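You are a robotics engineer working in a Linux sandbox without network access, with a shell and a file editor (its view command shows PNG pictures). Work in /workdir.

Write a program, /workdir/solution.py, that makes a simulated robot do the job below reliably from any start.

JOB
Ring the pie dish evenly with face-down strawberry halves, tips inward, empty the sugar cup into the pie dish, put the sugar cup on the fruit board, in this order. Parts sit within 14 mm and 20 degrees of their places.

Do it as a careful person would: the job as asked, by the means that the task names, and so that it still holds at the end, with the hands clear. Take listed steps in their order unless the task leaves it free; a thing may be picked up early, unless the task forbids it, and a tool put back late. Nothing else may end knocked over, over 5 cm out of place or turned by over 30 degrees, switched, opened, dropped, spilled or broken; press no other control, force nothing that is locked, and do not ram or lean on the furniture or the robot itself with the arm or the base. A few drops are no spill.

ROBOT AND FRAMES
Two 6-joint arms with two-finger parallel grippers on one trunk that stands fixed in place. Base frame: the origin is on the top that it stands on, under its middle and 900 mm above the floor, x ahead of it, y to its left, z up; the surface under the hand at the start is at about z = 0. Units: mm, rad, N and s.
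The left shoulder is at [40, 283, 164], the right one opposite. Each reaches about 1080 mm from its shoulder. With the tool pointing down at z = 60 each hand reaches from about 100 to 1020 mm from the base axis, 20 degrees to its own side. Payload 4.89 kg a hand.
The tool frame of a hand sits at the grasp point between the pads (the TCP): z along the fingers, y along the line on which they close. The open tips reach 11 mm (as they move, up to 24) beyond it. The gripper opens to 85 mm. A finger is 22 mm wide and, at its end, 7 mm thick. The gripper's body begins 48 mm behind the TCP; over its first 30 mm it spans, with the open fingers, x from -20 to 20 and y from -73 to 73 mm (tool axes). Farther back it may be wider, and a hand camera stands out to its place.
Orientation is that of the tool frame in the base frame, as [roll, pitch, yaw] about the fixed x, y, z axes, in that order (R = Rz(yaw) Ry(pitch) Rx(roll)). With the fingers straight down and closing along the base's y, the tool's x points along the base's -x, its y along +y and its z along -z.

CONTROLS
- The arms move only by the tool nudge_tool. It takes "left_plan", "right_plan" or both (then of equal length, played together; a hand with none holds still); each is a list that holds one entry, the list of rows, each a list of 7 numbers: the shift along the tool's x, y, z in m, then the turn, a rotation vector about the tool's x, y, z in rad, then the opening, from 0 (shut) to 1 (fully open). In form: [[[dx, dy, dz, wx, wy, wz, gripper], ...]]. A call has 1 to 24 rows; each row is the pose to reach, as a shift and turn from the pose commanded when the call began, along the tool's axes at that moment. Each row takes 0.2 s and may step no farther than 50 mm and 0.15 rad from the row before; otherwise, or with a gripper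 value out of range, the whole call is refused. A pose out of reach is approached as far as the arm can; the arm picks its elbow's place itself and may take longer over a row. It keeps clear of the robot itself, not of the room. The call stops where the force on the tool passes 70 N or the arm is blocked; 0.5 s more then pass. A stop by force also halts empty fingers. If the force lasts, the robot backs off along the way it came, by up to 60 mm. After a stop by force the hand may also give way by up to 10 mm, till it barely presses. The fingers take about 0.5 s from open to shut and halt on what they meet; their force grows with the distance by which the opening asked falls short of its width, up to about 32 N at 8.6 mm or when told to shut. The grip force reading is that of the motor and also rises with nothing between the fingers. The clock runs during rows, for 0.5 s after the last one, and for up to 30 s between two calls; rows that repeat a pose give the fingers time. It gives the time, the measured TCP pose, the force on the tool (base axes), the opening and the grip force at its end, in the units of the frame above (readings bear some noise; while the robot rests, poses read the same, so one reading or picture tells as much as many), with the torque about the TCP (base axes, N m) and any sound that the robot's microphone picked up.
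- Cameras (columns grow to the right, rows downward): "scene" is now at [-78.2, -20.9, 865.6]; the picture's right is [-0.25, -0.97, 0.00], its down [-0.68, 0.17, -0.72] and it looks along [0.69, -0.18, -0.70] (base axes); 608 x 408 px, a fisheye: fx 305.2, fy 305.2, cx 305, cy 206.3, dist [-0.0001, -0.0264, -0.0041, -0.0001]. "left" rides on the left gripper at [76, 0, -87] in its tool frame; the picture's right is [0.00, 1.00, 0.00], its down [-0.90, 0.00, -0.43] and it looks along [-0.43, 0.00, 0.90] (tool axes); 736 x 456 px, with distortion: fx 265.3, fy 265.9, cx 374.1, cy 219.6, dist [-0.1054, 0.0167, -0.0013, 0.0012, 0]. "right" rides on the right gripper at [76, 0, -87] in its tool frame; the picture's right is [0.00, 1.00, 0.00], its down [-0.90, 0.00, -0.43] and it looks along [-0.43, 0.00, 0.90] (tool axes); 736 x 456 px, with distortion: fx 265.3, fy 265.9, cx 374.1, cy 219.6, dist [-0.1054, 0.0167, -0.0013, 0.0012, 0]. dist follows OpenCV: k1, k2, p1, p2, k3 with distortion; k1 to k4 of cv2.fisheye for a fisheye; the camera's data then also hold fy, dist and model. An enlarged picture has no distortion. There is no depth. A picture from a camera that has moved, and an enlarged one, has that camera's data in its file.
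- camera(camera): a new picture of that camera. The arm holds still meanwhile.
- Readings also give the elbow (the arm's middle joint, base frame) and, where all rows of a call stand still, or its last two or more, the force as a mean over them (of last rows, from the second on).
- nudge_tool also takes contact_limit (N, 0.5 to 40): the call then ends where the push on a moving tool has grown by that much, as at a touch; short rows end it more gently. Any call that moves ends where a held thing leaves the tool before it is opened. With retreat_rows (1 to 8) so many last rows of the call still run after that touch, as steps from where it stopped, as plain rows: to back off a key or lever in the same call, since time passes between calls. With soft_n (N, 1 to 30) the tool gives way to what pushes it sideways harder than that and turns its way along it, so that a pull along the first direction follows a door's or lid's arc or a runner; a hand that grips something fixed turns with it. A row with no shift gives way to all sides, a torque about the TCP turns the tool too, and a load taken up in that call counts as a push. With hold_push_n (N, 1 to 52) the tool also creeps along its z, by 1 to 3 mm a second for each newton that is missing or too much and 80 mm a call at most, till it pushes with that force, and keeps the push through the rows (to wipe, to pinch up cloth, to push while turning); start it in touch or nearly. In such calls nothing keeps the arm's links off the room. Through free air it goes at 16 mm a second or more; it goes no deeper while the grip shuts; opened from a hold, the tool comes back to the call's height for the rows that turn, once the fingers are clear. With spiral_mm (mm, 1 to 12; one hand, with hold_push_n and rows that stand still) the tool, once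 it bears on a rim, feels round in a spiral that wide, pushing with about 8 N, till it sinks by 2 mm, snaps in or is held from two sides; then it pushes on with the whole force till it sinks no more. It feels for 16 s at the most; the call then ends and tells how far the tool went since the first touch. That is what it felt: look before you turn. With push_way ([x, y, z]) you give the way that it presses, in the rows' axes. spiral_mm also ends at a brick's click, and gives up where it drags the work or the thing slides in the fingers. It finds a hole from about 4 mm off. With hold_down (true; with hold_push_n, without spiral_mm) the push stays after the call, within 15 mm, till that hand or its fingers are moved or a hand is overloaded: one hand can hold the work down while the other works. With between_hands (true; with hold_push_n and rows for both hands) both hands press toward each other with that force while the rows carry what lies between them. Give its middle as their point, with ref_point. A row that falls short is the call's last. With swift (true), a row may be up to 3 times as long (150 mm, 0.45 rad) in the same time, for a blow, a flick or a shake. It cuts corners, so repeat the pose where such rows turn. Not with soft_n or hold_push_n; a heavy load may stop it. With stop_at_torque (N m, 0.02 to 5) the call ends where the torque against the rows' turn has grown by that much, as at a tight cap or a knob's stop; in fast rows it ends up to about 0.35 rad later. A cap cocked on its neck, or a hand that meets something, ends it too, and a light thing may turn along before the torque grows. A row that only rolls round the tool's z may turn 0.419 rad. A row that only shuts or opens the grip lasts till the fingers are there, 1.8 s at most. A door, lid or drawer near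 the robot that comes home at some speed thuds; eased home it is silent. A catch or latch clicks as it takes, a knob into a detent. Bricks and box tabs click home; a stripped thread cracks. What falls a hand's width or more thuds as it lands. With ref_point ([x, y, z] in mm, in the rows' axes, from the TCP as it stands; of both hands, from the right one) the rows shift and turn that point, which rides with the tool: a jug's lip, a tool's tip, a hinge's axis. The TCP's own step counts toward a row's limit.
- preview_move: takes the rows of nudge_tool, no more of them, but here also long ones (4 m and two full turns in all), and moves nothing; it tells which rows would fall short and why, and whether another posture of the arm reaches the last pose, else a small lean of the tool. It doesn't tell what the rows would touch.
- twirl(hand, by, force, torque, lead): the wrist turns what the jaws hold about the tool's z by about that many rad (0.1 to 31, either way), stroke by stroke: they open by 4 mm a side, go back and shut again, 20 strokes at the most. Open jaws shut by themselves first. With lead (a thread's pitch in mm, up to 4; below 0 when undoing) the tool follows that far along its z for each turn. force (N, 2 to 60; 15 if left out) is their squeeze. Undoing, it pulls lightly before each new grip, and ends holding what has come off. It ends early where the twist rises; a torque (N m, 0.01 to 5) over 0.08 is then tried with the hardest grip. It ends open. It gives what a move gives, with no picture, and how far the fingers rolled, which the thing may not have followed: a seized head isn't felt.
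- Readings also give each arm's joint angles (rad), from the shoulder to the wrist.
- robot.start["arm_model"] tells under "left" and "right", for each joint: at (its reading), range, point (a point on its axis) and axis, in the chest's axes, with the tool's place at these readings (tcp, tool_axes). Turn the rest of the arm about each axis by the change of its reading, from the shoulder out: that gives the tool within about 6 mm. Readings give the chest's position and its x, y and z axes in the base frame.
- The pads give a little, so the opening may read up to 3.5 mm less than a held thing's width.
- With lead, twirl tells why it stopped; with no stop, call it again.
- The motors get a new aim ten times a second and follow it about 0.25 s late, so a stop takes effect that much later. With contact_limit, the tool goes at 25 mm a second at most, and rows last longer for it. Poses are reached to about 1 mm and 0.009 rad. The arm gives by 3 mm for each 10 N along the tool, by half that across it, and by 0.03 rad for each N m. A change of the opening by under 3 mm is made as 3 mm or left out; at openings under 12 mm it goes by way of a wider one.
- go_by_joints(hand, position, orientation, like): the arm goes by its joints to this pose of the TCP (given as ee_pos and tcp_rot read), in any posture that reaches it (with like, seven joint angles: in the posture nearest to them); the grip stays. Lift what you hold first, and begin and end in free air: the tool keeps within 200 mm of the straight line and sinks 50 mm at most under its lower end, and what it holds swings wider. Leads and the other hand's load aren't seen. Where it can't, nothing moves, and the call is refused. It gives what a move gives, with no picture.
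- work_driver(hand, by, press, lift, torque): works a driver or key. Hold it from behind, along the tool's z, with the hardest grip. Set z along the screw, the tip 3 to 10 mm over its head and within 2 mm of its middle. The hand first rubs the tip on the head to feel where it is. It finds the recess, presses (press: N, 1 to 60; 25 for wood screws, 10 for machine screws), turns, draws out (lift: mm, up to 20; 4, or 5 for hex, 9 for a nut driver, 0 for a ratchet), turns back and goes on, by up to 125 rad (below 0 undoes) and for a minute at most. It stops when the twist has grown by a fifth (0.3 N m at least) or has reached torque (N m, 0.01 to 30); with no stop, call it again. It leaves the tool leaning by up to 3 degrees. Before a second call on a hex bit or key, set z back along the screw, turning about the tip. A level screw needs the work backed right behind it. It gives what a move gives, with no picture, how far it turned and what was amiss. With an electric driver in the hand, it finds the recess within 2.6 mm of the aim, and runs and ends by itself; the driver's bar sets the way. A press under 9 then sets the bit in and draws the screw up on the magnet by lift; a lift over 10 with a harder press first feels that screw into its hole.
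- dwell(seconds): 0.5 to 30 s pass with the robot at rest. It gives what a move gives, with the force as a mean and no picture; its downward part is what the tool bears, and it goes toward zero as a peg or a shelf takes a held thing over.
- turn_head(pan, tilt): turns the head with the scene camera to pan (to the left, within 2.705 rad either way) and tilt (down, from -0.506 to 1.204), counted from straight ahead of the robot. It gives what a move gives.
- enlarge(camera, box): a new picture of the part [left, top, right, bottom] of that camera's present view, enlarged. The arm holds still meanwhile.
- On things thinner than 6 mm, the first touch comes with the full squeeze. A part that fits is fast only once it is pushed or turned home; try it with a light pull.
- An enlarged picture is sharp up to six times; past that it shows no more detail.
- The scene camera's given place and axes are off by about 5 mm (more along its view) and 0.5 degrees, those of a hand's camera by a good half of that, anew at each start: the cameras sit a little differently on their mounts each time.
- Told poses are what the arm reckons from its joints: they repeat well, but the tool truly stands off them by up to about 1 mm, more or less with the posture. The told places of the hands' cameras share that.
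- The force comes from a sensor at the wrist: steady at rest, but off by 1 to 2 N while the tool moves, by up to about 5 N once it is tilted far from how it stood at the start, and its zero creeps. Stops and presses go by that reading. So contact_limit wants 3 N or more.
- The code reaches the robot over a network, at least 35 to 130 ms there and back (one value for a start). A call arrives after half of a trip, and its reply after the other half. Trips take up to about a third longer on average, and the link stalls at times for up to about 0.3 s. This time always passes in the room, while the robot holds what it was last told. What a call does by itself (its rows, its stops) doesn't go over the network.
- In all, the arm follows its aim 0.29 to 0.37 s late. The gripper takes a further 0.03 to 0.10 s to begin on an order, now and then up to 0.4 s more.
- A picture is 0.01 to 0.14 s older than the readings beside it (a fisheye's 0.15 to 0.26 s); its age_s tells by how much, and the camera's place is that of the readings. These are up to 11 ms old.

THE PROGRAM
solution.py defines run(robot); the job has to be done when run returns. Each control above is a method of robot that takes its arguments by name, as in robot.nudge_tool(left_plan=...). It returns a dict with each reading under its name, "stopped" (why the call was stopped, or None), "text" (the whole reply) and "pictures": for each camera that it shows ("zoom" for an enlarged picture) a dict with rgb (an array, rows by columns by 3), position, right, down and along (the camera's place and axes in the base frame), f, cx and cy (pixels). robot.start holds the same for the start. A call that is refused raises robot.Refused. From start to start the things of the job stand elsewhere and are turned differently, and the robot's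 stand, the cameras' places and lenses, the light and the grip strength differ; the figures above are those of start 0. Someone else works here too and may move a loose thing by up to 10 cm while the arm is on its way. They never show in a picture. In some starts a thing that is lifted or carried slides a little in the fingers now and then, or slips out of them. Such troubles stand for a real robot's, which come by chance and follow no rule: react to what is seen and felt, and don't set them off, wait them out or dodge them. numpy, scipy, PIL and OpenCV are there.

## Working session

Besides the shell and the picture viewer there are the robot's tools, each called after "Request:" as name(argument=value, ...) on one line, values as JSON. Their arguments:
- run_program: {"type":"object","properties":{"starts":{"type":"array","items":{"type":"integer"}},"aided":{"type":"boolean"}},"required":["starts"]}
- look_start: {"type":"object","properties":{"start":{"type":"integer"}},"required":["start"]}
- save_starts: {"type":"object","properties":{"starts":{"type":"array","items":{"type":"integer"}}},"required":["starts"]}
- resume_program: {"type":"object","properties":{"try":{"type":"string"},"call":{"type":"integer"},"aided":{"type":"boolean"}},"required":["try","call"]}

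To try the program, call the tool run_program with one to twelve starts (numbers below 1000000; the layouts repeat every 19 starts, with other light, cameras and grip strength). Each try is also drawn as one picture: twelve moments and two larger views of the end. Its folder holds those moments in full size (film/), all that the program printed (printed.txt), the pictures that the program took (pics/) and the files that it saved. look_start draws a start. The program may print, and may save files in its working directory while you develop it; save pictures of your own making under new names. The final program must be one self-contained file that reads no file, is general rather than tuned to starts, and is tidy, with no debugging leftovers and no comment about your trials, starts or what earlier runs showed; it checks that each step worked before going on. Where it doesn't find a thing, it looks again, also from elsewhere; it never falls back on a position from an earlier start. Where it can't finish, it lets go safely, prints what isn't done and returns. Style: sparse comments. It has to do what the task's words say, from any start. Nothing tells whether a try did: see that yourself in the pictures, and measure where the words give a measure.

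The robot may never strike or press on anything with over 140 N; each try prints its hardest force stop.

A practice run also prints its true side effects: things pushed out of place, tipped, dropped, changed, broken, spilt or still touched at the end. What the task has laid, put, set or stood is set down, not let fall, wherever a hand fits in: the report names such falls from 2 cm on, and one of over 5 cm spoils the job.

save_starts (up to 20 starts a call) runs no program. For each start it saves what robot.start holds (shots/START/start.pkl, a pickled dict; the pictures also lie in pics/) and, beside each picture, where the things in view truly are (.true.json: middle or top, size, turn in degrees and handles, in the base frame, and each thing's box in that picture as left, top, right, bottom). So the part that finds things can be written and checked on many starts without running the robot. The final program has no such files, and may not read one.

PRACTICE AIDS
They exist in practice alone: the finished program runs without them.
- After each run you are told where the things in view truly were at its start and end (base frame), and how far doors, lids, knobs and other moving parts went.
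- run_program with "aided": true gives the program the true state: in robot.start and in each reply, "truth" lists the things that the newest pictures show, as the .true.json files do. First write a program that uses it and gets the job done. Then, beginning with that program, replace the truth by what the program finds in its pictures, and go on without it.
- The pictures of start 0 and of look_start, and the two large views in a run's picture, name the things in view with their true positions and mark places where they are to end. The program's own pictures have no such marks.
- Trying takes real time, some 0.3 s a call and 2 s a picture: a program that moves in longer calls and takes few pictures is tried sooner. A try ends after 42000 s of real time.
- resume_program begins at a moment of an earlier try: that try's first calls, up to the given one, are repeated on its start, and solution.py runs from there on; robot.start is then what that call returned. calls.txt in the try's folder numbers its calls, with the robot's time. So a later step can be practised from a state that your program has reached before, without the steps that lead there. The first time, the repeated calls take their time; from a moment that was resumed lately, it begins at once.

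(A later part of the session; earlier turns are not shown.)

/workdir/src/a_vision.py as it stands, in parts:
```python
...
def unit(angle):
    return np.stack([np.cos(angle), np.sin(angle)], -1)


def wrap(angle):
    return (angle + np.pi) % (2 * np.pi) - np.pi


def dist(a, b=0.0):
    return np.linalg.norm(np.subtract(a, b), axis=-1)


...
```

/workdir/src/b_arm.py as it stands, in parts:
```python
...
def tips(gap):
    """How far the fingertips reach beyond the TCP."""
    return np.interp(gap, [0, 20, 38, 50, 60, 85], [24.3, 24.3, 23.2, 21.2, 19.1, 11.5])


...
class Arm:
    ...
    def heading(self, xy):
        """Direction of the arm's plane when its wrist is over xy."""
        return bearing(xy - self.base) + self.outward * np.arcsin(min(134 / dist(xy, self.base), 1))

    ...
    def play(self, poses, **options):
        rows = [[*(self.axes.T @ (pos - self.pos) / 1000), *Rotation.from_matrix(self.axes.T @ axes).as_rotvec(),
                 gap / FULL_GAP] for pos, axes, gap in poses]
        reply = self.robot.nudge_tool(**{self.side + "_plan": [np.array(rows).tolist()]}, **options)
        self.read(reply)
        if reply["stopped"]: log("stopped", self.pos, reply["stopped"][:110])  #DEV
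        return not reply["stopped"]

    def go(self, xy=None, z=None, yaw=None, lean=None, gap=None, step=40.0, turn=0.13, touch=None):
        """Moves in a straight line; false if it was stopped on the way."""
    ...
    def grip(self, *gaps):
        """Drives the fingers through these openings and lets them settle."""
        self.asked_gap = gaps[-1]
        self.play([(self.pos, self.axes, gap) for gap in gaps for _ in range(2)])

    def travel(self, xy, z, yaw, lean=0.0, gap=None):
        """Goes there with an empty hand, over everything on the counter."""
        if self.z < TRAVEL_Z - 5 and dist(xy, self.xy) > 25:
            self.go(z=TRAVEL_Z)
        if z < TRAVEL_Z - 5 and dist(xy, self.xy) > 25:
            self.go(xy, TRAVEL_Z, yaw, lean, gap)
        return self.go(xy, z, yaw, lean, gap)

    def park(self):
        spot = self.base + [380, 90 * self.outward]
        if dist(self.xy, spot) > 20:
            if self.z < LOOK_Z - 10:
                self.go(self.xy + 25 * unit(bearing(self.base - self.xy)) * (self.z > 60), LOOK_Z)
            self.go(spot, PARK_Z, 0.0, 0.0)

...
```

Request:
run_program(starts=[4,2,7], aided=true)

```text
start 4: the program ran to its end; ended at 243 s after 202 calls; force stops 0; side effects: halved berry broken; halved berry broken; halved berry broken; picture: runs/013_start4/film.png
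truly, at the start (base frame, mm): pie dish middle [656.0, -333.0, 20.0], turned 87.0 degrees; strawberry half middle [707.0, -126.0, 21.0], turned 119.0 degrees; strawberry half middle [707.0, -65.0, 21.0], turned -90.0 degrees; strawberry half middle [681.0, -7.0, 21.0], turned 95.0 degrees; strawberry half middle [668.0, 58.0, 21.0], turned 77.0 degrees; strawberry half middle [635.0, -111.0, 21.0], turned -50.0 degrees; strawberry half middle [609.0, -50.0, 21.0], turned 87.0 degrees; strawberry half middle [609.0, 12.0, 21.0], turned -51.0 degrees; sugar cup middle [631.0, -503.0, 17.0], turned 151.0 degrees; fruit board middle [655.0, -43.0, 6.0], turned 102.0 degrees; strawberry top middle [459.0, 81.0, 21.0], turned -116.0 degrees; strawberry top middle [484.0, 81.0, 13.0], turned -98.0 degrees; strawberry top middle [473.0, 137.0, 10.0], turned -101.0 degrees; strawberry top middle [446.0, 109.0, 10.0], turned -96.0 degrees; strawberry top middle [421.0, 79.0, 11.0], turned -111.0 degrees; clamshell lid middle [415.0, 96.0, 13.0], turned to 180.0 degrees (shut 0.0, open 180.0)
truly, at the end (base frame, mm): pie dish middle [656.0, -333.0, 20.0], turned 87.0 degrees; strawberry half middle [706.0, -126.0, 21.0], turned 120.0 degrees; strawberry half middle [707.0, -65.0, 21.0], turned -89.0 degrees; strawberry half middle [680.0, -6.0, 21.0], turned 97.0 degrees; strawberry half middle [667.0, 59.0, 21.0], turned 77.0 degrees; strawberry half middle [635.0, -111.0, 21.0], turned -50.0 degrees; strawberry half middle [607.0, -50.0, 21.0], turned 87.0 degrees; strawberry half middle [610.0, 14.0, 21.0], turned -50.0 degrees; sugar cup middle [631.0, -503.0, 17.0], turned 151.0 degrees; fruit board middle [655.0, -43.0, 6.0], turned 102.0 degrees; strawberry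 top middle [484.0, 81.0, 13.0], turned -98.0 degrees; strawberry top middle [459.0, 81.0, 21.0], turned -116.0 degrees; strawberry top middle [473.0, 137.0, 10.0], turned -101.0 degrees; strawberry top middle [446.0, 109.0, 10.0], turned -96.0 degrees; strawberry top middle [421.0, 79.0, 11.0], turned -111.0 degrees; clamshell lid middle [415.0, 96.0, 13.0], turned to 180.0 degrees (shut 0.0, open 180.0)
truly, parts that move: clamshell lid turns from 0 (shut) to 180 (open) degrees: 180 at the start, 180 to 180 on the way, 180 at the end; scraps tub lid turns from 0 (shut) to 108 (open) degrees: -0 at the start, -0 to -0 on the way, -0 at the end; kitchen scale tare button slides from 0 (shut) to 2 (open) mm: -0 at the start, -0 to -0 on the way, -0 at the end

start 2: the program ran to its end; ended at 209 s after 163 calls; force stops 0; side effects: halved berry broken; halved berry broken; halved berry broken; halved berry broken; picture: runs/013_start2/film.png
truly, at the start (base frame, mm): pie dish middle [670.0, -65.0, 20.0], turned 147.0 degrees; strawberry half middle [624.0, 346.0, 21.0], turned -70.0 degrees; strawberry half middle [613.0, 285.0, 21.0], turned 81.0 degrees; strawberry half middle [630.0, 224.0, 21.0], turned -94.0 degrees; strawberry half middle [632.0, 157.0, 21.0], turned -113.0 degrees; strawberry half middle [692.0, 319.0, 21.0], turned 121.0 degrees; strawberry half middle [708.0, 255.0, 21.0], turned -102.0 degrees; strawberry half middle [698.0, 193.0, 21.0], turned 119.0 degrees; sugar cup middle [629.0, -306.0, 17.0], turned 166.0 degrees; fruit board middle [661.0, 255.0, 6.0], turned -87.0 degrees; strawberry slice middle [385.0, -48.0, 70.0], turned -155.0 degrees; strawberry slice middle [383.0, -73.0, 54.0], turned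 -47.0 degrees; strawberry slice middle [394.0, -34.0, 60.0], turned 86.0 degrees; strawberry slice middle [372.0, -55.0, 60.0], turned 126.0 degrees; strawberry slice middle [366.0, -78.0, 55.0], turned -32.0 degrees; strawberry slice middle [393.0, -56.0, 48.0], turned -38.0 degrees
truly, at the end (base frame, mm): pie dish middle [670.0, -65.0, 20.0], turned 147.0 degrees; strawberry half middle [623.0, 346.0, 21.0], turned -70.0 degrees; strawberry half middle [608.0, 285.0, 21.0], turned 83.0 degrees; strawberry half middle [629.0, 224.0, 21.0], turned -94.0 degrees; strawberry half middle [633.0, 157.0, 21.0], turned -113.0 degrees; strawberry half middle [691.0, 319.0, 21.0], turned 121.0 degrees; strawberry half middle [709.0, 254.0, 21.0], turned -102.0 degrees; strawberry half middle [697.0, 193.0, 21.0], turned 119.0 degrees; sugar cup middle [629.0, -306.0, 17.0], turned 166.0 degrees; fruit board middle [661.0, 255.0, 6.0], turned -87.0 degrees; strawberry top middle [484.0, 231.0, 13.0], turned -98.0 degrees; strawberry top middle [459.0, 231.0, 21.0], turned -116.0 degrees; strawberry top middle [473.0, 287.0, 10.0], turned -101.0 degrees; strawberry top middle [446.0, 259.0, 10.0], turned -96.0 degrees; strawberry top middle [421.0, 229.0, 11.0], turned -111.0 degrees; clamshell lid middle [415.0, 246.0, 13.0], turned to 180.0 degrees (shut 0.0, open 180.0)
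truly, parts that move: kitchen scale tare button slides from 0 (shut) to 2 (open) mm: -0 at the start, -0 to -0 on the way, -0 at the end; clamshell lid turns from 0 (shut) to 180 (open) degrees: 180 at the start, 180 to 180 on the way, 180 at the end

start 7: the program ran to its end; ended at 294 s after 220 calls; force stops 0; side effects: none; picture: runs/013_start7/film.png
truly, at the start (base frame, mm): pie dish middle [645.0, -116.0, 20.0], turned 24.0 degrees; strawberry half middle [631.0, 168.0, 21.0], turned 98.0 degrees; strawberry half middle [653.0, 226.0, 21.0], turned -111.0 degrees; strawberry half middle [650.0, 289.0, 21.0], turned 75.0 degrees; strawberry half middle [660.0, 354.0, 21.0], turned 56.0 degrees; strawberry half middle [569.0, 208.0, 21.0], turned -71.0 degrees; strawberry half middle [567.0, 274.0, 21.0], turned 66.0 degrees; strawberry half middle [589.0, 333.0, 21.0], turned -72.0 degrees; sugar cup middle [555.0, -313.0, 17.0], turned -112.0 degrees; fruit board middle [612.0, 265.0, 6.0], turned 81.0 degrees; strawberry top middle [409.0, 281.0, 21.0], turned -116.0 degrees; strawberry top middle [434.0, 281.0, 13.0], turned -98.0 degrees; strawberry slice middle [335.0, 2.0, 70.0], turned -155.0 degrees; strawberry slice middle [333.0, -23.0, 54.0], turned -47.0 degrees; strawberry slice middle [316.0, -28.0, 55.0], turned -32.0 degrees; strawberry slice middle [343.0, -6.0, 48.0], turned -38.0 degrees
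truly, at the end (base frame, mm): pie dish middle [645.0, -116.0, 20.0], turned 24.0 degrees; strawberry half middle [631.0, 167.0, 21.0], turned 98.0 degrees; strawberry half middle [655.0, 225.0, 21.0], turned -109.0 degrees; strawberry half middle [648.0, 290.0, 21.0], turned 76.0 degrees; strawberry half middle [658.0, 354.0, 21.0], turned 57.0 degrees; strawberry half middle [574.0, 209.0, 21.0], turned -72.0 degrees; strawberry half middle [567.0, 275.0, 21.0], turned 66.0 degrees; strawberry half middle [589.0, 334.0, 21.0], turned -72.0 degrees; sugar cup middle [555.0, -313.0, 17.0], turned -112.0 degrees; fruit board middle [612.0, 265.0, 6.0], turned 81.0 degrees; strawberry top middle [434.0, 281.0, 13.0], turned -98.0 degrees; strawberry top middle [423.0, 337.0, 10.0], turned -101.0 degrees; strawberry top middle [409.0, 281.0, 21.0], turned -116.0 degrees; strawberry top middle [396.0, 309.0, 10.0], turned -96.0 degrees; strawberry middle [398.0, 406.0, 15.0], turned 76.0 degrees; strawberry top middle [371.0, 279.0, 11.0], turned -111.0 degrees
truly, parts that move: kitchen scale tare button slides from 0 (shut) to 2 (open) mm: -0 at the start, -0 to -0 on the way, -0 at the end; clamshell lid turns from 0 (shut) to 180 (open) degrees: 180 at the start, 180 to 180 on the way, 180 at the end
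```

```bash
cd /workdir && cat runs/013_start*/exp.txt | sort
```

```text
[0.7, -3, 33.5, 0.25] n 10 35.5/3 35.6/3 36.0/3 .. 36.0/3 35.8/2 35.8/2 36.0/3 35.7/3 35.8/4 34.5/0S
[0.7, -3, 33.5, 0.25] n 12 35.9/5 36.0/2 35.7/4 .. 35.9/6 35.9/0 36.2/2 35.5/2 35.8/3 35.9/4 36.3/0S
[0.7, -3, 33.5, 0.25] n 4 35.4/3 35.2/3 35.4/4 .. 33.6/0S
[0.7, 18, 33.5, -0.25] n 1 33.5/0S .. 
[0.7, 18, 33.5, -0.25] n 4 35.5/3 35.5/4 35.4/4 .. 34.0/1S
[0.7, 18, 33.5, -0.25] n 4 36.0/5 35.8/3 35.7/2 .. 34.5/0S
[0.7, 2, 33.5, 0.45] n 2 34.7/3 36.2/0S .. 
[0.7, 2, 33.5, 0.45] n 3 35.4/3 34.9/2 34.5/2S .. 
[0.7, 2, 33.5, 0.45] n 6 35.6/3 35.7/4 35.9/5 .. 35.2/2 35.8/4 34.0/0S
[0.7, 2, 34, 0.25] n 11 35.7/2 35.2/2 35.2/3 .. 35.1/2 35.2/2 35.2/2 34.7/3 35.1/3 35.0/2 33.6/2S
[0.7, 2, 34, 0.25] n 13 35.0/2 34.9/2 35.1/2 .. 34.7/1 34.8/3 34.9/3 34.7/0 34.6/4 35.1/4 33.5/0S
[0.7, 2, 34, 0.25] n 2 35.2/1 33.4/0S .. 
[0.7, 7.5, 33, 0.25] n 1 33.1/0S .. 
[0.7, 7.5, 33, 0.25] n 1 34.1/1S .. 
[0.7, 7.5, 33, 0.25] n 4 34.1/3 34.1/2 34.5/4 .. 33.4/0S
[0.7, 7.5, 33.6, 0.1] n 11 35.1/2 35.2/3 35.6/4 .. 35.2/2 35.1/3 35.3/4 35.1/2 35.0/2 34.9/2 33.9/1S
[0.7, 7.5, 33.6, 0.1] n 2 35.1/3 34.0/0S .. 
[0.7, 7.5, 33.6, 0.1] n 6 35.6/4 35.3/2 35.1/2 .. 35.2/3 35.3/4 33.8/0S
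[0.7, 7.5, 35, 0, 1.2] n 20 35.7/1 35.7/1 36.0/3 .. 35.7/2 35.8/1 35.9/1 35.6/2 35.8/1 36.4/0 35.6/3
[0.7, 7.5, 35, 0, 1.2] n 20 35.9/1 35.8/2 35.9/2 .. 35.7/2 36.1/0 35.8/2 36.0/0 35.6/2 35.9/1 36.2/2
[0.7, 7.5, 35, 0, 1.2] n 9 35.5/0 35.9/0 35.3/2 .. 35.8/1 35.5/2 35.8/0 35.7/3 36.0/0 36.6/0S
```

```bash
cd /workdir && cat > exp6_tail.py <<'EOF'

def log(*a): pass
def run(robot):
    arms=[Arm(robot,'left'),Arm(robot,'right')]
    T=[t for t in robot.start['truth'] if t['name']=='strawberry half']
    mid=np.mean([t['centre'][:2] for t in T],0)
    arm=min(arms,key=lambda a:dist(a.base,mid))
    for o in arms:
        if o is not arm: o.park()
    rng=np.random.default_rng(int(abs(mid[0]*7)))
    out=open('exp.txt','w'); ground=None
    for t,cfg in zip(T,[CFG[i] for i in rng.permutation(len(CFG))]):
        xy=np.array(t['centre'][:2],float); tip=np.radians(t['yaw']+90)
        yaw=min((tip,tip+np.pi),key=lambda y:abs(wrap(y-arm.heading(xy))))
        p=xy-7.5*unit(tip)
        arm.travel(p,70,yaw,gap=47)
        arm.go(p,12+tips(47)+5,yaw,0.0,step=8); arm.go(p,12+tips(47)-4,yaw,0.0,step=1.5,touch=3)
        ground=arm.z-tips(47)+tips(34)
        w=cfg['w']; res=[]; notes=[]
        for k in range(N):
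            y=yaw+rng.uniform(-.05,.05); q=p+rng.uniform(-1.5,1.5)*unit(tip)+rng.uniform(-1,1)*unit(tip+np.pi/2)
            arm.go(q,ground+cfg['top'],y,0.0,gap=44,step=10); arm.grip(w); f0=arm.squeeze
            ok=arm.go(q,ground+cfg['h'],y,0.0,step=cfg['step'])
            r=[arm.gap,arm.squeeze,arm.z-ground]; res.append(r+[arm.gap+arm.squeeze/4.3+0.65*(arm.z-ground)])
            if not ok or f0>0.6: notes.append(f'{k}:{"S" if not ok else ""}f0={f0}')
            if k%5==4:
                z=arm.z; ok=arm.go(q,z+20,y,0.0,step=10); notes.append(f'L{arm.squeeze}{"" if ok else "S"}')
                if not arm.go(q,z+0.5,y,0.0,step=3,touch=3): notes.append('stop')
            arm.grip(44)
        a=np.array(res)
        print(list(cfg.values()),'gap %.1f F %.1f [%.1f %.1f] h %.1f'%(a[:,0].mean(),a[:,1].mean(),a[:,1].min(),a[:,1].max(),a[:,2].mean()),'width first %.1f last %.1f min %.1f'%(a[:4,3].mean(),a[-4:,3].mean(),a[:,3].min()),' '.join(notes),file=out,flush=True)
        arm.go(z=70)
N=20
CFG=[dict(w=33.5,top=9,h=-1,step=1.5),
     dict(w=33.5,top=9,h=-1,step=3),
     dict(w=33,top=10,h=-0.5,step=2),
     dict(w=32,top=11,h=0.5,step=1.5),
     dict(w=32,top=11,h=0.5,step=3),
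     dict(w=31,top=12,h=2,step=2),
     dict(w=30,top=13,h=3.5,step=2)]
EOF
cat src/a_vision.py src/b_arm.py exp6_tail.py > solution.py
```

```text
(no output)
```

Request:
run_program(starts=[4,2,7], aided=true)

```text
start 4: the program ran to its end; ended at 910 s after 658 calls; force stops 0; side effects: halved berry broken; halved berry broken; halved berry broken; picture: runs/014_start4/film.png
truly, at the start (base frame, mm): pie dish middle [656.0, -333.0, 20.0], turned 87.0 degrees; strawberry half middle [707.0, -126.0, 21.0], turned 119.0 degrees; strawberry half middle [707.0, -65.0, 21.0], turned -90.0 degrees; strawberry half middle [681.0, -7.0, 21.0], turned 95.0 degrees; strawberry half middle [668.0, 58.0, 21.0], turned 77.0 degrees; strawberry half middle [635.0, -111.0, 21.0], turned -50.0 degrees; strawberry half middle [609.0, -50.0, 21.0], turned 87.0 degrees; strawberry half middle [609.0, 12.0, 21.0], turned -51.0 degrees; sugar cup middle [631.0, -503.0, 17.0], turned 151.0 degrees; fruit board middle [655.0, -43.0, 6.0], turned 102.0 degrees; strawberry top middle [459.0, 81.0, 21.0], turned -116.0 degrees; strawberry top middle [484.0, 81.0, 13.0], turned -98.0 degrees; strawberry top middle [473.0, 137.0, 10.0], turned -101.0 degrees; strawberry top middle [446.0, 109.0, 10.0], turned -96.0 degrees; strawberry top middle [421.0, 79.0, 11.0], turned -111.0 degrees; clamshell lid middle [415.0, 96.0, 13.0], turned to 180.0 degrees (shut 0.0, open 180.0)
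truly, at the end (base frame, mm): pie dish middle [656.0, -333.0, 20.0], turned 87.0 degrees; strawberry half middle [706.0, -127.0, 21.0], turned 120.0 degrees; strawberry half middle [711.0, -66.0, 21.0], turned -89.0 degrees; strawberry half middle [681.0, -6.0, 21.0], turned 97.0 degrees; strawberry half middle [676.0, 57.0, 21.0], turned 77.0 degrees; strawberry half middle [636.0, -110.0, 21.0], turned -49.0 degrees; strawberry half middle [607.0, -49.0, 21.0], turned 89.0 degrees; strawberry half middle [613.0, 14.0, 21.0], turned -53.0 degrees; sugar cup middle [631.0, -503.0, 17.0], turned 151.0 degrees; fruit board middle [655.0, -42.0, 6.0], turned 102.0 degrees; strawberry top middle [484.0, 81.0, 13.0], turned -98.0 degrees; strawberry top middle [459.0, 81.0, 21.0], turned -116.0 degrees; strawberry top middle [473.0, 137.0, 10.0], turned -101.0 degrees; strawberry top middle [446.0, 109.0, 10.0], turned -96.0 degrees; strawberry top middle [421.0, 79.0, 11.0], turned -111.0 degrees; clamshell lid middle [415.0, 96.0, 13.0], turned to 180.0 degrees (shut 0.0, open 180.0)
truly, parts that move: clamshell lid turns from 0 (shut) to 180 (open) degrees: 180 at the start, 180 to 180 on the way, 180 at the end; scraps tub lid turns from 0 (shut) to 108 (open) degrees: -0 at the start, -0 to -0 on the way, -0 at the end; kitchen scale tare button slides from 0 (shut) to 2 (open) mm: -0 at the start, -0 to -0 on the way, -0 at the end

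start 2: the program ran to its end; ended at 963 s after 658 calls; force stops 0; side effects: halved berry broken; halved berry broken; halved berry broken; halved berry broken; halved berry broken; picture: runs/014_start2/film.png
truly, at the start (base frame, mm): pie dish middle [670.0, -65.0, 20.0], turned 147.0 degrees; strawberry half middle [624.0, 346.0, 21.0], turned -70.0 degrees; strawberry half middle [613.0, 285.0, 21.0], turned 81.0 degrees; strawberry half middle [630.0, 224.0, 21.0], turned -94.0 degrees; strawberry half middle [632.0, 157.0, 21.0], turned -113.0 degrees; strawberry half middle [692.0, 319.0, 21.0], turned 121.0 degrees; strawberry half middle [708.0, 255.0, 21.0], turned -102.0 degrees; strawberry half middle [698.0, 193.0, 21.0], turned 119.0 degrees; sugar cup middle [629.0, -306.0, 17.0], turned 166.0 degrees; fruit board middle [661.0, 255.0, 6.0], turned -87.0 degrees; strawberry slice middle [385.0, -48.0, 70.0], turned -155.0 degrees; strawberry slice middle [383.0, -73.0, 54.0], turned -47.0 degrees; strawberry slice middle [394.0, -34.0, 60.0], turned 86.0 degrees; strawberry slice middle [372.0, -55.0, 60.0], turned 126.0 degrees; strawberry slice middle [366.0, -78.0, 55.0], turned -32.0 degrees; strawberry slice middle [393.0, -56.0, 48.0], turned -38.0 degrees
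truly, at the end (base frame, mm): pie dish middle [670.0, -65.0, 20.0], turned 147.0 degrees; strawberry half middle [627.0, 349.0, 21.0], turned -69.0 degrees; strawberry half middle [612.0, 286.0, 21.0], turned 82.0 degrees; strawberry half middle [638.0, 224.0, 21.0], turned -91.0 degrees; strawberry half middle [636.0, 157.0, 21.0], turned -110.0 degrees; strawberry half middle [689.0, 317.0, 21.0], turned 125.0 degrees; strawberry half middle [719.0, 250.0, 21.0], turned -104.0 degrees; strawberry half middle [695.0, 199.0, 21.0], turned 134.0 degrees; sugar cup middle [629.0, -306.0, 17.0], turned 166.0 degrees; fruit board middle [662.0, 255.0, 6.0], turned -87.0 degrees; strawberry top middle [484.0, 231.0, 13.0], turned -98.0 degrees; strawberry top middle [459.0, 231.0, 21.0], turned -116.0 degrees; strawberry top middle [473.0, 287.0, 10.0], turned -101.0 degrees; strawberry top middle [446.0, 259.0, 10.0], turned -96.0 degrees; strawberry top middle [421.0, 229.0, 11.0], turned -111.0 degrees; clamshell lid middle [415.0, 246.0, 13.0], turned to 180.0 degrees (shut 0.0, open 180.0)
truly, parts that move: kitchen scale tare button slides from 0 (shut) to 2 (open) mm: -0 at the start, -0 to -0 on the way, -0 at the end; clamshell lid turns from 0 (shut) to 180 (open) degrees: 180 at the start, 180 to 180 on the way, 180 at the end

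start 7: the program ran to its end; ended at 1012 s after 658 calls; force stops 0; side effects: none; picture: runs/014_start7/film.png
truly, at the start (base frame, mm): pie dish middle [645.0, -116.0, 20.0], turned 24.0 degrees; strawberry half middle [631.0, 168.0, 21.0], turned 98.0 degrees; strawberry half middle [653.0, 226.0, 21.0], turned -111.0 degrees; strawberry half middle [650.0, 289.0, 21.0], turned 75.0 degrees; strawberry half middle [660.0, 354.0, 21.0], turned 56.0 degrees; strawberry half middle [569.0, 208.0, 21.0], turned -71.0 degrees; strawberry half middle [567.0, 274.0, 21.0], turned 66.0 degrees; strawberry half middle [589.0, 333.0, 21.0], turned -72.0 degrees; sugar cup middle [555.0, -313.0, 17.0], turned -112.0 degrees; fruit board middle [612.0, 265.0, 6.0], turned 81.0 degrees; strawberry top middle [409.0, 281.0, 21.0], turned -116.0 degrees; strawberry top middle [434.0, 281.0, 13.0], turned -98.0 degrees; strawberry slice middle [335.0, 2.0, 70.0], turned -155.0 degrees; strawberry slice middle [333.0, -23.0, 54.0], turned -47.0 degrees; strawberry slice middle [316.0, -28.0, 55.0], turned -32.0 degrees; strawberry slice middle [343.0, -6.0, 48.0], turned -38.0 degrees
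truly, at the end (base frame, mm): pie dish middle [645.0, -116.0, 20.0], turned 24.0 degrees; strawberry half middle [627.0, 167.0, 21.0], turned 102.0 degrees; strawberry half middle [659.0, 223.0, 21.0], turned -109.0 degrees; strawberry half middle [649.0, 290.0, 21.0], turned 78.0 degrees; strawberry half middle [668.0, 350.0, 21.0], turned 55.0 degrees; strawberry half middle [573.0, 211.0, 21.0], turned -68.0 degrees; strawberry half middle [565.0, 274.0, 21.0], turned 68.0 degrees; strawberry half middle [597.0, 337.0, 21.0], turned -71.0 degrees; sugar cup middle [555.0, -313.0, 17.0], turned -112.0 degrees; fruit board middle [613.0, 265.0, 6.0], turned 81.0 degrees; strawberry top middle [434.0, 281.0, 13.0], turned -98.0 degrees; strawberry top middle [423.0, 337.0, 10.0], turned -101.0 degrees; strawberry top middle [409.0, 281.0, 21.0], turned -116.0 degrees; strawberry top middle [396.0, 309.0, 10.0], turned -96.0 degrees; strawberry middle [398.0, 406.0, 15.0], turned 76.0 degrees; strawberry top middle [371.0, 279.0, 11.0], turned -111.0 degrees
truly, parts that move: kitchen scale tare button slides from 0 (shut) to 2 (open) mm: -0 at the start, -0 to -0 on the way, -0 at the end; clamshell lid turns from 0 (shut) to 180 (open) degrees: 180 at the start, 180 to 180 on the way, 180 at the end
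```

```bash
cd /workdir && ls runs | tail -3; cat runs/014_start*/exp.txt | sort
```

```text
014_start2
014_start4
014_start7
[30, 13, 3.5, 2] gap 30.9 F 2.3 [1.5 4.4] h 7.5 width first 36.6 last 36.5 min 35.8 L0.1 L0.0 stop L0.0 stop L0.0S stop
[30, 13, 3.5, 2] gap 31.2 F 2.7 [1.5 6.8] h 6.9 width first 36.6 last 36.1 min 35.7 L0.1 L0.1 L3.2 L0.0
[30, 13, 3.5, 2] gap 31.4 F 2.6 [1.5 10.8] h 7.2 width first 38.4 last 36.4 min 35.8 L0.0 stop 9:f0=0.9 L0.0 stop L0.0 L0.1 stop
[31, 12, 2, 2] gap 32.2 F 3.1 [0.1 5.5] h 4.6 width first 36.9 last 33.0 min 32.9 L2.2 L5.5 L2.5 L0.1
[31, 12, 2, 2] gap 32.2 F 4.7 [3.7 5.3] h 5.6 width first 36.9 last 37.0 min 36.4 L4.4 7:f0=0.8 8:f0=1.3 L4.5 L0.1 stop 16:f0=0.7 L0.0 stop
[31, 12, 2, 2] gap 32.6 F 4.3 [3.0 5.3] h 4.9 width first 36.7 last 36.8 min 36.2 L4.4 L3.3 L4.2 L2.5
[32, 11, 0.5, 1.5] gap 32.3 F 0.5 [0.0 1.5] h 1.0 width first 32.9 last 33.1 min 32.7 L0.5 L0.1 L0.3 L0.1
[32, 11, 0.5, 1.5] gap 32.4 F 0.9 [0.0 2.0] h 1.2 width first 33.1 last 33.5 min 32.1 L1.0 L0.9 L0.8 L0.6
[32, 11, 0.5, 1.5] gap 33.5 F 3.7 [0.0 5.1] h 2.7 width first 36.7 last 34.2 min 33.7 L4.9 L3.9 L3.3 L1.8
[32, 11, 0.5, 3] gap 32.6 F 2.0 [0.0 5.5] h 2.3 width first 37.3 last 33.4 min 33.0 3:f0=1.1 L5.7 L1.2 L0.3 L0.5
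[32, 11, 0.5, 3] gap 33.0 F 4.2 [0.2 5.3] h 3.5 width first 36.7 last 35.1 min 32.6 L3.7 L4.0 14:f0=0.8 L3.6 17:f0=0.8 L0.4
[32, 11, 0.5, 3] gap 33.8 F 4.3 [3.7 5.1] h 3.3 width first 36.6 last 37.1 min 36.2 L4.3 L3.2 L3.8 L4.9
[33, 10, -0.5, 2] gap 33.4 F 0.7 [0.0 4.0] h 0.3 width first 36.5 last 33.1 min 32.8 L0.1 L0.1 L0.0 L0.0
[33, 10, -0.5, 2] gap 34.2 F 4.2 [3.6 5.3] h 2.7 width first 37.0 last 36.9 min 35.8 L2.4 L2.4 L2.0 L2.0
[33, 10, -0.5, 2] gap 34.7 F 3.9 [3.1 5.0] h 2.2 width first 36.8 last 37.2 min 36.1 L4.3 L2.6 L2.7 L2.2
[33.5, 9, -1, 1.5] gap 33.7 F 0.5 [0.0 4.5] h 0.1 width first 35.1 last 33.9 min 33.3 L0.0 L0.1 L0.1 L0.0
[33.5, 9, -1, 1.5] gap 34.0 F 1.7 [0.0 3.1] h 0.2 width first 34.3 last 34.4 min 33.7 L1.8 stop L1.0 L1.8 L1.5
[33.5, 9, -1, 1.5] gap 35.2 F 4.0 [3.3 4.6] h 1.3 width first 36.9 last 37.1 min 36.5 L4.1 stop L2.4 L2.7 L3.9
[33.5, 9, -1, 3] gap 34.0 F 1.3 [0.2 3.8] h 0.2 width first 34.9 last 34.2 min 33.7 L1.6 L0.1 L0.1 L1.1
[33.5, 9, -1, 3] gap 34.5 F 4.0 [2.6 5.0] h 2.2 width first 36.9 last 37.0 min 36.0 L2.3 L1.9 L2.2 L0.0S stop
[33.5, 9, -1, 3] gap 35.2 F 3.7 [3.1 5.0] h 1.6 width first 37.0 last 37.1 min 36.7 L0.0S L2.0 L2.8 L2.4
```

```bash
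cd /workdir && for s in 2 4 7; do echo "== start $s"; sed -e "s/'//g; s/mode: //; s/back: /b/; s/h: /h/; s/w: /w/" runs/012_start$s/exp.txt | cut -c1-200; cat runs/013_start$s/exp.txt | awk '{print $1,$2,$3,$4,$5,$6,$7,"...",$NF}'; cut -c1-120 runs/014_start$s/exp.txt; done; grep -h cupgrip runs/00[78]_start*/log.txt; ls -d runs/00[78]_start*
```

```text
== start 2
{close, h3, b11, w32.7} n 2 34.1/3 32.5/0S
{close, h0.7, b7.5, w34.2} n 2 35.1/3 34.6/0S
{close, h6, b7.5, w30.7} n 5 32.1/3 32.2/3 32.1/3 32.2/3 30.8/0S
{close, h0.7, b7.5, w34.0, lean: 0.25} n 20 33.8/1 34.1/0 34.2/0 34.2/0 34.2/1 34.3/1 34.8/0 34.0/0 34.7/0 34.2/1 34.6/0 34.6/0 33.9/0 34.6/0 34.6/0 34.0/1 34.3/0 34.5/0 34.2/0 34.2/0
{wedge, h3, b7.5, w32, lim: 6} n 20 34.7/2 34.7/1 34.2/2 34.9/0 34.6/2 34.4/2 34.5/2 34.3/1 34.7/0 34.3/1 35.1/10 35.2/10 34.6/2 35.4/0 34.4/1 35.0/0 34.0/2 34.3/2 34.0/1 34.6/2
{wedge, h6, b7.5, w30, lim: 6} n 20 32.0/1 32.0/1 31.9/0 32.3/1 32.0/0 31.9/1 32.0/1 32.4/1 32.2/0 32.1/1 31.7/0 32.2/1 32.5/1 31.9/1 31.9/0 32.1/1 32.1/1 32.4/2 32.0/1 32.5/0
{close, h3, b7.5, w32.7} n 1 32.4/0S
[0.7, 18, 33.5, -0.25] n 4 35.5/3 ... 34.0/1S
[0.7, 2, 34, 0.25] n 13 35.0/2 ... 33.5/0S
[0.7, 7.5, 33.6, 0.1] n 2 35.1/3 ... ..
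[0.7, 2, 33.5, 0.45] n 2 34.7/3 ... ..
[0.7, 7.5, 35, 0, 1.2] n 9 ... 36.6/0S
[0.7, -3, 33.5, 0.25] n 4 35.4/3 ... 33.6/0S
[0.7, 7.5, 33, 0.25] n 4 34.1/3 ... 33.4/0S
[32, 11, 0.5, 1.5] gap 32.4 F 0.9 [0.0 2.0] h 1.2 width first 33.1 last 33.5 min 32.1 L1.0 L0.9 L0.8 L0.6
[33.5, 9, -1, 1.5] gap 33.7 F 0.5 [0.0 4.5] h 0.1 width first 35.1 last 33.9 min 33.3 L0.0 L0.1 L0.1 L0.0
[33, 10, -0.5, 2] gap 34.2 F 4.2 [3.6 5.3] h 2.7 width first 37.0 last 36.9 min 35.8 L2.4 L2.4 L2.0 L2.0
[32, 11, 0.5, 3] gap 32.6 F 2.0 [0.0 5.5] h 2.3 width first 37.3 last 33.4 min 33.0 3:f0=1.1 L5.7 L1.2 L0.3 L0.5
[31, 12, 2, 2] gap 32.2 F 3.1 [0.1 5.5] h 4.6 width first 36.9 last 33.0 min 32.9 L2.2 L5.5 L2.5 L0.1
[30, 13, 3.5, 2] gap 30.9 F 2.3 [1.5 4.4] h 7.5 width first 36.6 last 36.5 min 35.8 L0.1 L0.0 stop L0.0 stop L0.0S stop
[33.5, 9, -1, 3] gap 34.5 F 4.0 [2.6 5.0] h 2.2 width first 36.9 last 37.0 min 36.0 L2.3 L1.9 L2.2 L0.0S stop
== start 4
{close, h6, b7.5, w30.7} n 1 30.8/0S
{close, h3, b11, w32.7} n 11 34.2/2 34.0/2 34.3/2 34.2/3 34.2/3 34.4/2 34.1/3 34.0/3 34.0/2 34.3/3 35.0/0S
{close, h3, b7.5, w32.7} n 1 33.1/0S
{wedge, h6, b7.5, w30, lim: 6} n 20 32.3/1 32.4/1 31.8/1 32.1/1 32.7/2 32.0/0 32.5/2 32.5/1 32.4/2 31.9/1 32.1/1 32.6/2 31.8/1 32.2/1 32.5/1 32.5/1 32.0/1 32.1/1 32.4/1 31.9/1
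{close, h0.7, b7.5, w34.2} n 3 35.7/2 35.9/3 36.7/0S
{close, h0.7, b7.5, w34.0, lean: 0.25} n 20 35.0/2 34.7/1 35.1/0 34.4/0 34.4/0 34.7/0 34.9/1 34.6/2 34.5/1 34.9/0 34.4/0 34.7/0 34.3/0 34.2/1 34.6/1 34.4/0 34.2/0 34.7/0 34.2/0 34.4/0
{wedge, h3, b7.5, w32, lim: 6} n 18 34.5/3 34.6/2 34.9/4 34.1/2 34.3/3 34.0/3 34.6/4 34.8/4 34.3/2 36.3/11 34.1/2 34.7/4 34.6/2 34.6/3 34.5/3 34.5/2 34.5/0 31.5/3
[0.7, 7.5, 33.6, 0.1] n 6 35.6/4 ... 33.8/0S
[0.7, 18, 33.5, -0.25] n 4 36.0/5 ... 34.5/0S
[0.7, 7.5, 33, 0.25] n 1 33.1/0S ... ..
[0.7, -3, 33.5, 0.25] n 12 35.9/5 ... 36.3/0S
[0.7, 2, 34, 0.25] n 2 35.2/1 ... ..
[0.7, 2, 33.5, 0.45] n 6 35.6/3 ... 34.0/0S
[0.7, 7.5, 35, 0, 1.2] n 20 ... 35.6/3
[33, 10, -0.5, 2] gap 33.4 F 0.7 [0.0 4.0] h 0.3 width first 36.5 last 33.1 min 32.8 L0.1 L0.1 L0.0 L0.0
[32, 11, 0.5, 1.5] gap 32.3 F 0.5 [0.0 1.5] h 1.0 width first 32.9 last 33.1 min 32.7 L0.5 L0.1 L0.3 L0.1
[33.5, 9, -1, 3] gap 34.0 F 1.3 [0.2 3.8] h 0.2 width first 34.9 last 34.2 min 33.7 L1.6 L0.1 L0.1 L1.1
[30, 13, 3.5, 2] gap 31.4 F 2.6 [1.5 10.8] h 7.2 width first 38.4 last 36.4 min 35.8 L0.0 stop 9:f0=0.9 L0.0 stop L0.0 L
[33.5, 9, -1, 1.5] gap 34.0 F 1.7 [0.0 3.1] h 0.2 width first 34.3 last 34.4 min 33.7 L1.8 stop L1.0 L1.8 L1.5
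[32, 11, 0.5, 3] gap 33.0 F 4.2 [0.2 5.3] h 3.5 width first 36.7 last 35.1 min 32.6 L3.7 L4.0 14:f0=0.8 L3.6 17:f0=0.8 L
[31, 12, 2, 2] gap 32.2 F 4.7 [3.7 5.3] h 5.6 width first 36.9 last 37.0 min 36.4 L4.4 7:f0=0.8 8:f0=1.3 L4.5 L0.1 stop 
== start 7
{close, h3, b7.5, w32.7} n 20 34.3/3 34.6/3 34.2/2 34.2/2 34.2/2 34.4/4 34.1/2 34.2/3 34.1/2 34.2/3 34.3/3 34.3/3 34.1/2 34.2/2 34.3/3 34.3/3 34.1/3 34.1/3 34.7/2 35.1/0S
{wedge, h3, b7.5, w32, lim: 6} n 18 34.7/3 34.7/2 34.4/4 34.2/3 34.2/3 34.5/2 42.8/0 34.4/3 34.3/2 34.3/2 34.3/4 34.4/2 34.2/3 34.8/2 34.0/3 34.5/2 34.4/4 30.7/0
{close, h6, b7.5, w30.7} n 1 31.4/0S
{wedge, h6, b7.5, w30, lim: 6} n 20 32.3/1 32.5/1 32.2/2 32.3/1 32.0/0 31.8/1 32.5/1 32.3/1 32.6/2 34.9/21 32.4/2 32.2/2 32.5/1 32.3/1 32.6/1 31.9/1 32.7/1 30.9/11 32.1/2 32.2/1
{close, h0.7, b7.5, w34.2} n 3 35.7/3 35.8/2 34.7/4S
{close, h3, b11, w32.7} n 6 34.3/3 34.5/2 34.5/4 34.3/2 34.3/2 32.8/0S
{close, h0.7, b7.5, w34.0, lean: 0.25} n 20 34.0/0 34.9/0 34.3/0 34.9/0 34.2/0 34.8/0 34.6/0 33.9/0 34.5/0 34.3/0 34.5/0 34.4/0 34.2/0 34.9/0 34.2/0 34.7/0 34.6/0 33.9/0 34.5/0 34.3/0
[0.7, 7.5, 33, 0.25] n 1 34.1/1S ... ..
[0.7, 7.5, 35, 0, 1.2] n 20 ... 36.2/2
[0.7, 7.5, 33.6, 0.1] n 11 35.1/2 ... 33.9/1S
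[0.7, -3, 33.5, 0.25] n 10 35.5/3 ... 34.5/0S
[0.7, 2, 34, 0.25] n 11 35.7/2 ... 33.6/2S
[0.7, 18, 33.5, -0.25] n 1 33.5/0S ... ..
[0.7, 2, 33.5, 0.45] n 3 35.4/3 ... ..
[33.5, 9, -1, 3] gap 35.2 F 3.7 [3.1 5.0] h 1.6 width first 37.0 last 37.1 min 36.7 L0.0S L2.0 L2.8 L2.4
[31, 12, 2, 2] gap 32.6 F 4.3 [3.0 5.3] h 4.9 width first 36.7 last 36.8 min 36.2 L4.4 L3.3 L4.2 L2.5
[33, 10, -0.5, 2] gap 34.7 F 3.9 [3.1 5.0] h 2.2 width first 36.8 last 37.2 min 36.1 L4.3 L2.6 L2.7 L2.2
[30, 13, 3.5, 2] gap 31.2 F 2.7 [1.5 6.8] h 6.9 width first 36.6 last 36.1 min 35.7 L0.1 L0.1 L3.2 L0.0
[33.5, 9, -1, 1.5] gap 35.2 F 4.0 [3.3 4.6] h 1.3 width first 36.9 last 37.1 min 36.5 L4.1 stop L2.4 L2.7 L3.9
[32, 11, 0.5, 1.5] gap 33.5 F 3.7 [0.0 5.1] h 2.7 width first 36.7 last 34.2 min 33.7 L4.9 L3.9 L3.3 L1.8
[32, 11, 0.5, 3] gap 33.8 F 4.3 [3.7 5.1] h 3.3 width first 36.6 last 37.1 min 36.2 L4.3 L3.2 L3.8 L4.9
 278.4 c178 p35 cupgrip 45.2 31.4
 295.9 c196 p38 cupgrip 44.4 36.4
 287.5 c188 p38 cupgrip 45.1 34.6
 256.8 c177 p35 cupgrip 45.2 42.3
 273.5 c185 p35 cupgrip 45.1 29.5
 281.9 c181 p38 cupgrip 44.3 32.0
 266.4 c183 p36 cupgrip 45.1 29.7
runs/007_start0
runs/007_start4
runs/008_start1
runs/008_start2
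runs/008_start3
runs/008_start4
runs/008_start5
runs/008_start6
runs/008_start7
runs/008_start8
```

```bash
cd /workdir && cat > exp7_tail.py <<'EOF'

def log(*a): pass
def run(robot):
    arms=[Arm(robot,'left'),Arm(robot,'right')]
    T=[t for t in robot.start['truth'] if t['name']=='strawberry half']
    mid=np.mean([t['centre'][:2] for t in T],0)
    arm=min(arms,key=lambda a:dist(a.base,mid))
    for o in arms:
        if o is not arm: o.park()
    rng=np.random.default_rng(int(abs(mid[0]*7))+SEED)
    out=open('exp.txt','w')
    for t,cfg in zip(T,[CFG[i] for i in rng.permutation(len(CFG))]):
        xy=np.array(t['centre'][:2],float); tip=np.radians(t['yaw']+90)
        yaw=min((tip,tip+np.pi),key=lambda y:abs(wrap(y-arm.heading(xy))))
        p=xy-7.5*unit(tip)
        arm.travel(p,70,yaw,gap=47)
        arm.go(p,12+tips(47)+5,yaw,0.0,step=8); arm.go(p,12+tips(47)-4,yaw,0.0,step=1.5,touch=3)
        z=arm.z-tips(47)+tips(34)+0.7
        arm.go(p,z,yaw,0.0); arm.grip(40,36.2)
        res=[]; seq=cfg['seq']
        for k in range(N):
            if cfg['off']:
                arm.grip(seq[0])
                y=yaw+cfg['off']*rng.uniform(-.05,.05); q=p+rng.uniform(-1.5,1.5)*unit(tip)+cfg['off']*rng.uniform(-1,1)*unit(tip+np.pi/2)
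                arm.go(q,z,y,0.0)
            arm.asked_gap=seq[-1]
            ok=arm.play([(arm.pos,arm.axes,w) for w in seq for _ in range(2)])
            est=arm.gap+arm.squeeze/4.3; res.append((arm.gap,arm.squeeze,est))
            if not ok or (k>2 and est<np.median([r[2] for r in res])-1.0): break
        a=np.array(res); last=res[-1]
        arm.grip(37,32.5) if len(res)<N else None
        print(cfg,'n',len(res),'gap %.1f F %.1f w %.1f'%tuple(np.median(a,0)),'last',last[:2],'' if ok else 'S','after %.1f/%.1f'%(arm.gap+arm.squeeze/4.3,arm.squeeze),file=out,flush=True)
        arm.grip(44); arm.go(z=70)
N=25; SEED=0
CFG=[dict(seq=[44,34.3],off=0),dict(seq=[44,33],off=0),dict(seq=[38.9,34.3],off=0),dict(seq=[37.6,33],off=0),
     dict(seq=[44,33],off=1),dict(seq=[38.5,33],off=0.7),dict(seq=[44,36,39.3,33],off=1)]
EOF
cat src/a_vision.py src/b_arm.py exp7_tail.py > solution.py
```

```text
(no output)
```

Request:
run_program(starts=[4,2,3], aided=true)

```text
start 4: the program ran to its end; ended at 414 s after 284 calls; force stops 0; side effects: halved berry broken; halved berry broken; halved berry broken; picture: runs/015_start4/film.png
truly, at the start (base frame, mm): pie dish middle [656.0, -333.0, 20.0], turned 87.0 degrees; strawberry half middle [707.0, -126.0, 21.0], turned 119.0 degrees; strawberry half middle [707.0, -65.0, 21.0], turned -90.0 degrees; strawberry half middle [681.0, -7.0, 21.0], turned 95.0 degrees; strawberry half middle [668.0, 58.0, 21.0], turned 77.0 degrees; strawberry half middle [635.0, -111.0, 21.0], turned -50.0 degrees; strawberry half middle [609.0, -50.0, 21.0], turned 87.0 degrees; strawberry half middle [609.0, 12.0, 21.0], turned -51.0 degrees; sugar cup middle [631.0, -503.0, 17.0], turned 151.0 degrees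; fruit board middle [655.0, -43.0, 6.0], turned 102.0 degrees; strawberry top middle [459.0, 81.0, 21.0], turned -116.0 degrees; strawberry top middle [484.0, 81.0, 13.0], turned -98.0 degrees; strawberry top middle [473.0, 137.0, 10.0], turned -101.0 degrees; strawberry top middle [446.0, 109.0, 10.0], turned -96.0 degrees; strawberry top middle [421.0, 79.0, 11.0], turned -111.0 degrees; clamshell lid middle [415.0, 96.0, 13.0], turned to 180.0 degrees (shut 0.0, open 180.0)
truly, at the end (base frame, mm): pie dish middle [656.0, -333.0, 20.0], turned 87.0 degrees; strawberry half middle [707.0, -127.0, 21.0], turned 119.0 degrees; strawberry half middle [707.0, -66.0, 21.0], turned -91.0 degrees; strawberry half middle [681.0, -6.0, 21.0], turned 95.0 degrees; strawberry half middle [667.0, 58.0, 21.0], turned 78.0 degrees; strawberry half middle [635.0, -111.0, 21.0], turned -51.0 degrees; strawberry half middle [608.0, -50.0, 21.0], turned 88.0 degrees; strawberry half middle [610.0, 12.0, 21.0], turned -52.0 degrees; sugar cup middle [631.0, -503.0, 17.0], turned 151.0 degrees; fruit board middle [655.0, -43.0, 6.0], turned 102.0 degrees; strawberry top middle [484.0, 81.0, 13.0], turned -98.0 degrees; strawberry top middle [459.0, 81.0, 21.0], turned -116.0 degrees; strawberry top middle [473.0, 137.0, 10.0], turned -101.0 degrees; strawberry top middle [446.0, 109.0, 10.0], turned -96.0 degrees; strawberry top middle [421.0, 79.0, 11.0], turned -111.0 degrees; clamshell lid middle [415.0, 96.0, 13.0], turned to 180.0 degrees (shut 0.0, open 180.0)
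truly, parts that move: clamshell lid turns from 0 (shut) to 180 (open) degrees: 180 at the start, 180 to 180 on the way, 180 at the end; scraps tub lid turns from 0 (shut) to 108 (open) degrees: -0 at the start, -0 to -0 on the way, -0 at the end; kitchen scale tare button slides from 0 (shut) to 2 (open) mm: -0 at the start, -0 to -0 on the way, -0 at the end

start 2: the program ran to its end; ended at 281 s after 180 calls; force stops 0; side effects: halved berry broken; halved berry broken; picture: runs/015_start2/film.png
truly, at the start (base frame, mm): pie dish middle [670.0, -65.0, 20.0], turned 147.0 degrees; strawberry half middle [624.0, 346.0, 21.0], turned -70.0 degrees; strawberry half middle [613.0, 285.0, 21.0], turned 81.0 degrees; strawberry half middle [630.0, 224.0, 21.0], turned -94.0 degrees; strawberry half middle [632.0, 157.0, 21.0], turned -113.0 degrees; strawberry half middle [692.0, 319.0, 21.0], turned 121.0 degrees; strawberry half middle [708.0, 255.0, 21.0], turned -102.0 degrees; strawberry half middle [698.0, 193.0, 21.0], turned 119.0 degrees; sugar cup middle [629.0, -306.0, 17.0], turned 166.0 degrees; fruit board middle [661.0, 255.0, 6.0], turned -87.0 degrees; strawberry slice middle [385.0, -48.0, 70.0], turned -155.0 degrees; strawberry slice middle [383.0, -73.0, 54.0], turned -47.0 degrees; strawberry slice middle [394.0, -34.0, 60.0], turned 86.0 degrees; strawberry slice middle [372.0, -55.0, 60.0], turned 126.0 degrees; strawberry slice middle [366.0, -78.0, 55.0], turned -32.0 degrees; strawberry slice middle [393.0, -56.0, 48.0], turned -38.0 degrees
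truly, at the end (base frame, mm): pie dish middle [670.0, -65.0, 20.0], turned 147.0 degrees; strawberry half middle [624.0, 346.0, 21.0], turned -71.0 degrees; strawberry half middle [638.0, 293.0, 21.0], turned 82.0 degrees; strawberry half middle [630.0, 224.0, 21.0], turned -95.0 degrees; strawberry half middle [632.0, 156.0, 21.0], turned -111.0 degrees; strawberry half middle [690.0, 319.0, 21.0], turned 120.0 degrees; strawberry half middle [708.0, 255.0, 21.0], turned -102.0 degrees; strawberry half middle [697.0, 193.0, 21.0], turned 119.0 degrees; sugar cup middle [629.0, -306.0, 17.0], turned 166.0 degrees; fruit board middle [661.0, 255.0, 6.0], turned -87.0 degrees; strawberry top middle [484.0, 231.0, 13.0], turned -98.0 degrees; strawberry top middle [459.0, 231.0, 21.0], turned -116.0 degrees; strawberry top middle [473.0, 287.0, 10.0], turned -101.0 degrees; strawberry top middle [446.0, 259.0, 10.0], turned -96.0 degrees; strawberry top middle [421.0, 229.0, 11.0], turned -111.0 degrees; clamshell lid middle [415.0, 246.0, 13.0], turned to 180.0 degrees (shut 0.0, open 180.0)
truly, parts that move: kitchen scale tare button slides from 0 (shut) to 2 (open) mm: -0 at the start, -0 to -0 on the way, -0 at the end; clamshell lid turns from 0 (shut) to 180 (open) degrees: 180 at the start, 180 to 180 on the way, 180 at the end

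start 3: the program ran to its end; ended at 153 s after 103 calls; force stops 0; side effects: halved berry broken; halved berry broken; halved berry broken; picture: runs/015_start3/film.png
truly, at the start (base frame, mm): pie dish middle [691.0, -140.0, 20.0], turned -119.0 degrees; strawberry half middle [594.0, 267.0, 21.0], turned -64.0 degrees; strawberry half middle [591.0, 206.0, 21.0], turned 87.0 degrees; strawberry half middle [614.0, 146.0, 21.0], turned -87.0 degrees; strawberry half middle [623.0, 81.0, 21.0], turned -106.0 degrees; strawberry half middle [665.0, 248.0, 21.0], turned 127.0 degrees; strawberry half middle [688.0, 186.0, 21.0], turned -96.0 degrees; strawberry half middle [685.0, 123.0, 21.0], turned 126.0 degrees; sugar cup middle [676.0, -336.0, 17.0], turned -175.0 degrees; fruit board middle [642.0, 181.0, 6.0], turned -81.0 degrees; strawberry top middle [484.0, 181.0, 13.0], turned -98.0 degrees; strawberry top middle [459.0, 181.0, 21.0], turned -116.0 degrees; strawberry top middle [473.0, 238.0, 10.0], turned -101.0 degrees; strawberry top middle [446.0, 210.0, 10.0], turned -96.0 degrees; strawberry top middle [421.0, 179.0, 11.0], turned -111.0 degrees; strawberry slice middle [385.0, -98.0, 70.0], turned -155.0 degrees
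truly, at the end (base frame, mm): pie dish middle [691.0, -140.0, 20.0], turned -119.0 degrees; strawberry half middle [595.0, 267.0, 21.0], turned -64.0 degrees; strawberry half middle [591.0, 206.0, 21.0], turned 87.0 degrees; strawberry half middle [614.0, 146.0, 21.0], turned -88.0 degrees; strawberry half middle [624.0, 80.0, 21.0], turned -107.0 degrees; strawberry half middle [665.0, 248.0, 21.0], turned 126.0 degrees; strawberry half middle [688.0, 185.0, 21.0], turned -97.0 degrees; strawberry half middle [685.0, 122.0, 21.0], turned 125.0 degrees; sugar cup middle [676.0, -336.0, 17.0], turned -175.0 degrees; fruit board middle [642.0, 181.0, 6.0], turned -81.0 degrees; strawberry top middle [484.0, 181.0, 13.0], turned -98.0 degrees; strawberry top middle [459.0, 181.0, 21.0], turned -116.0 degrees; strawberry top middle [473.0, 238.0, 10.0], turned -101.0 degrees; strawberry top middle [446.0, 210.0, 10.0], turned -96.0 degrees; strawberry top middle [421.0, 179.0, 11.0], turned -111.0 degrees; clamshell lid middle [415.0, 196.0, 13.0], turned to 180.0 degrees (shut 0.0, open 180.0)
truly, parts that move: clamshell lid turns from 0 (shut) to 180 (open) degrees: 180 at the start, 180 to 180 on the way, 180 at the end
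```

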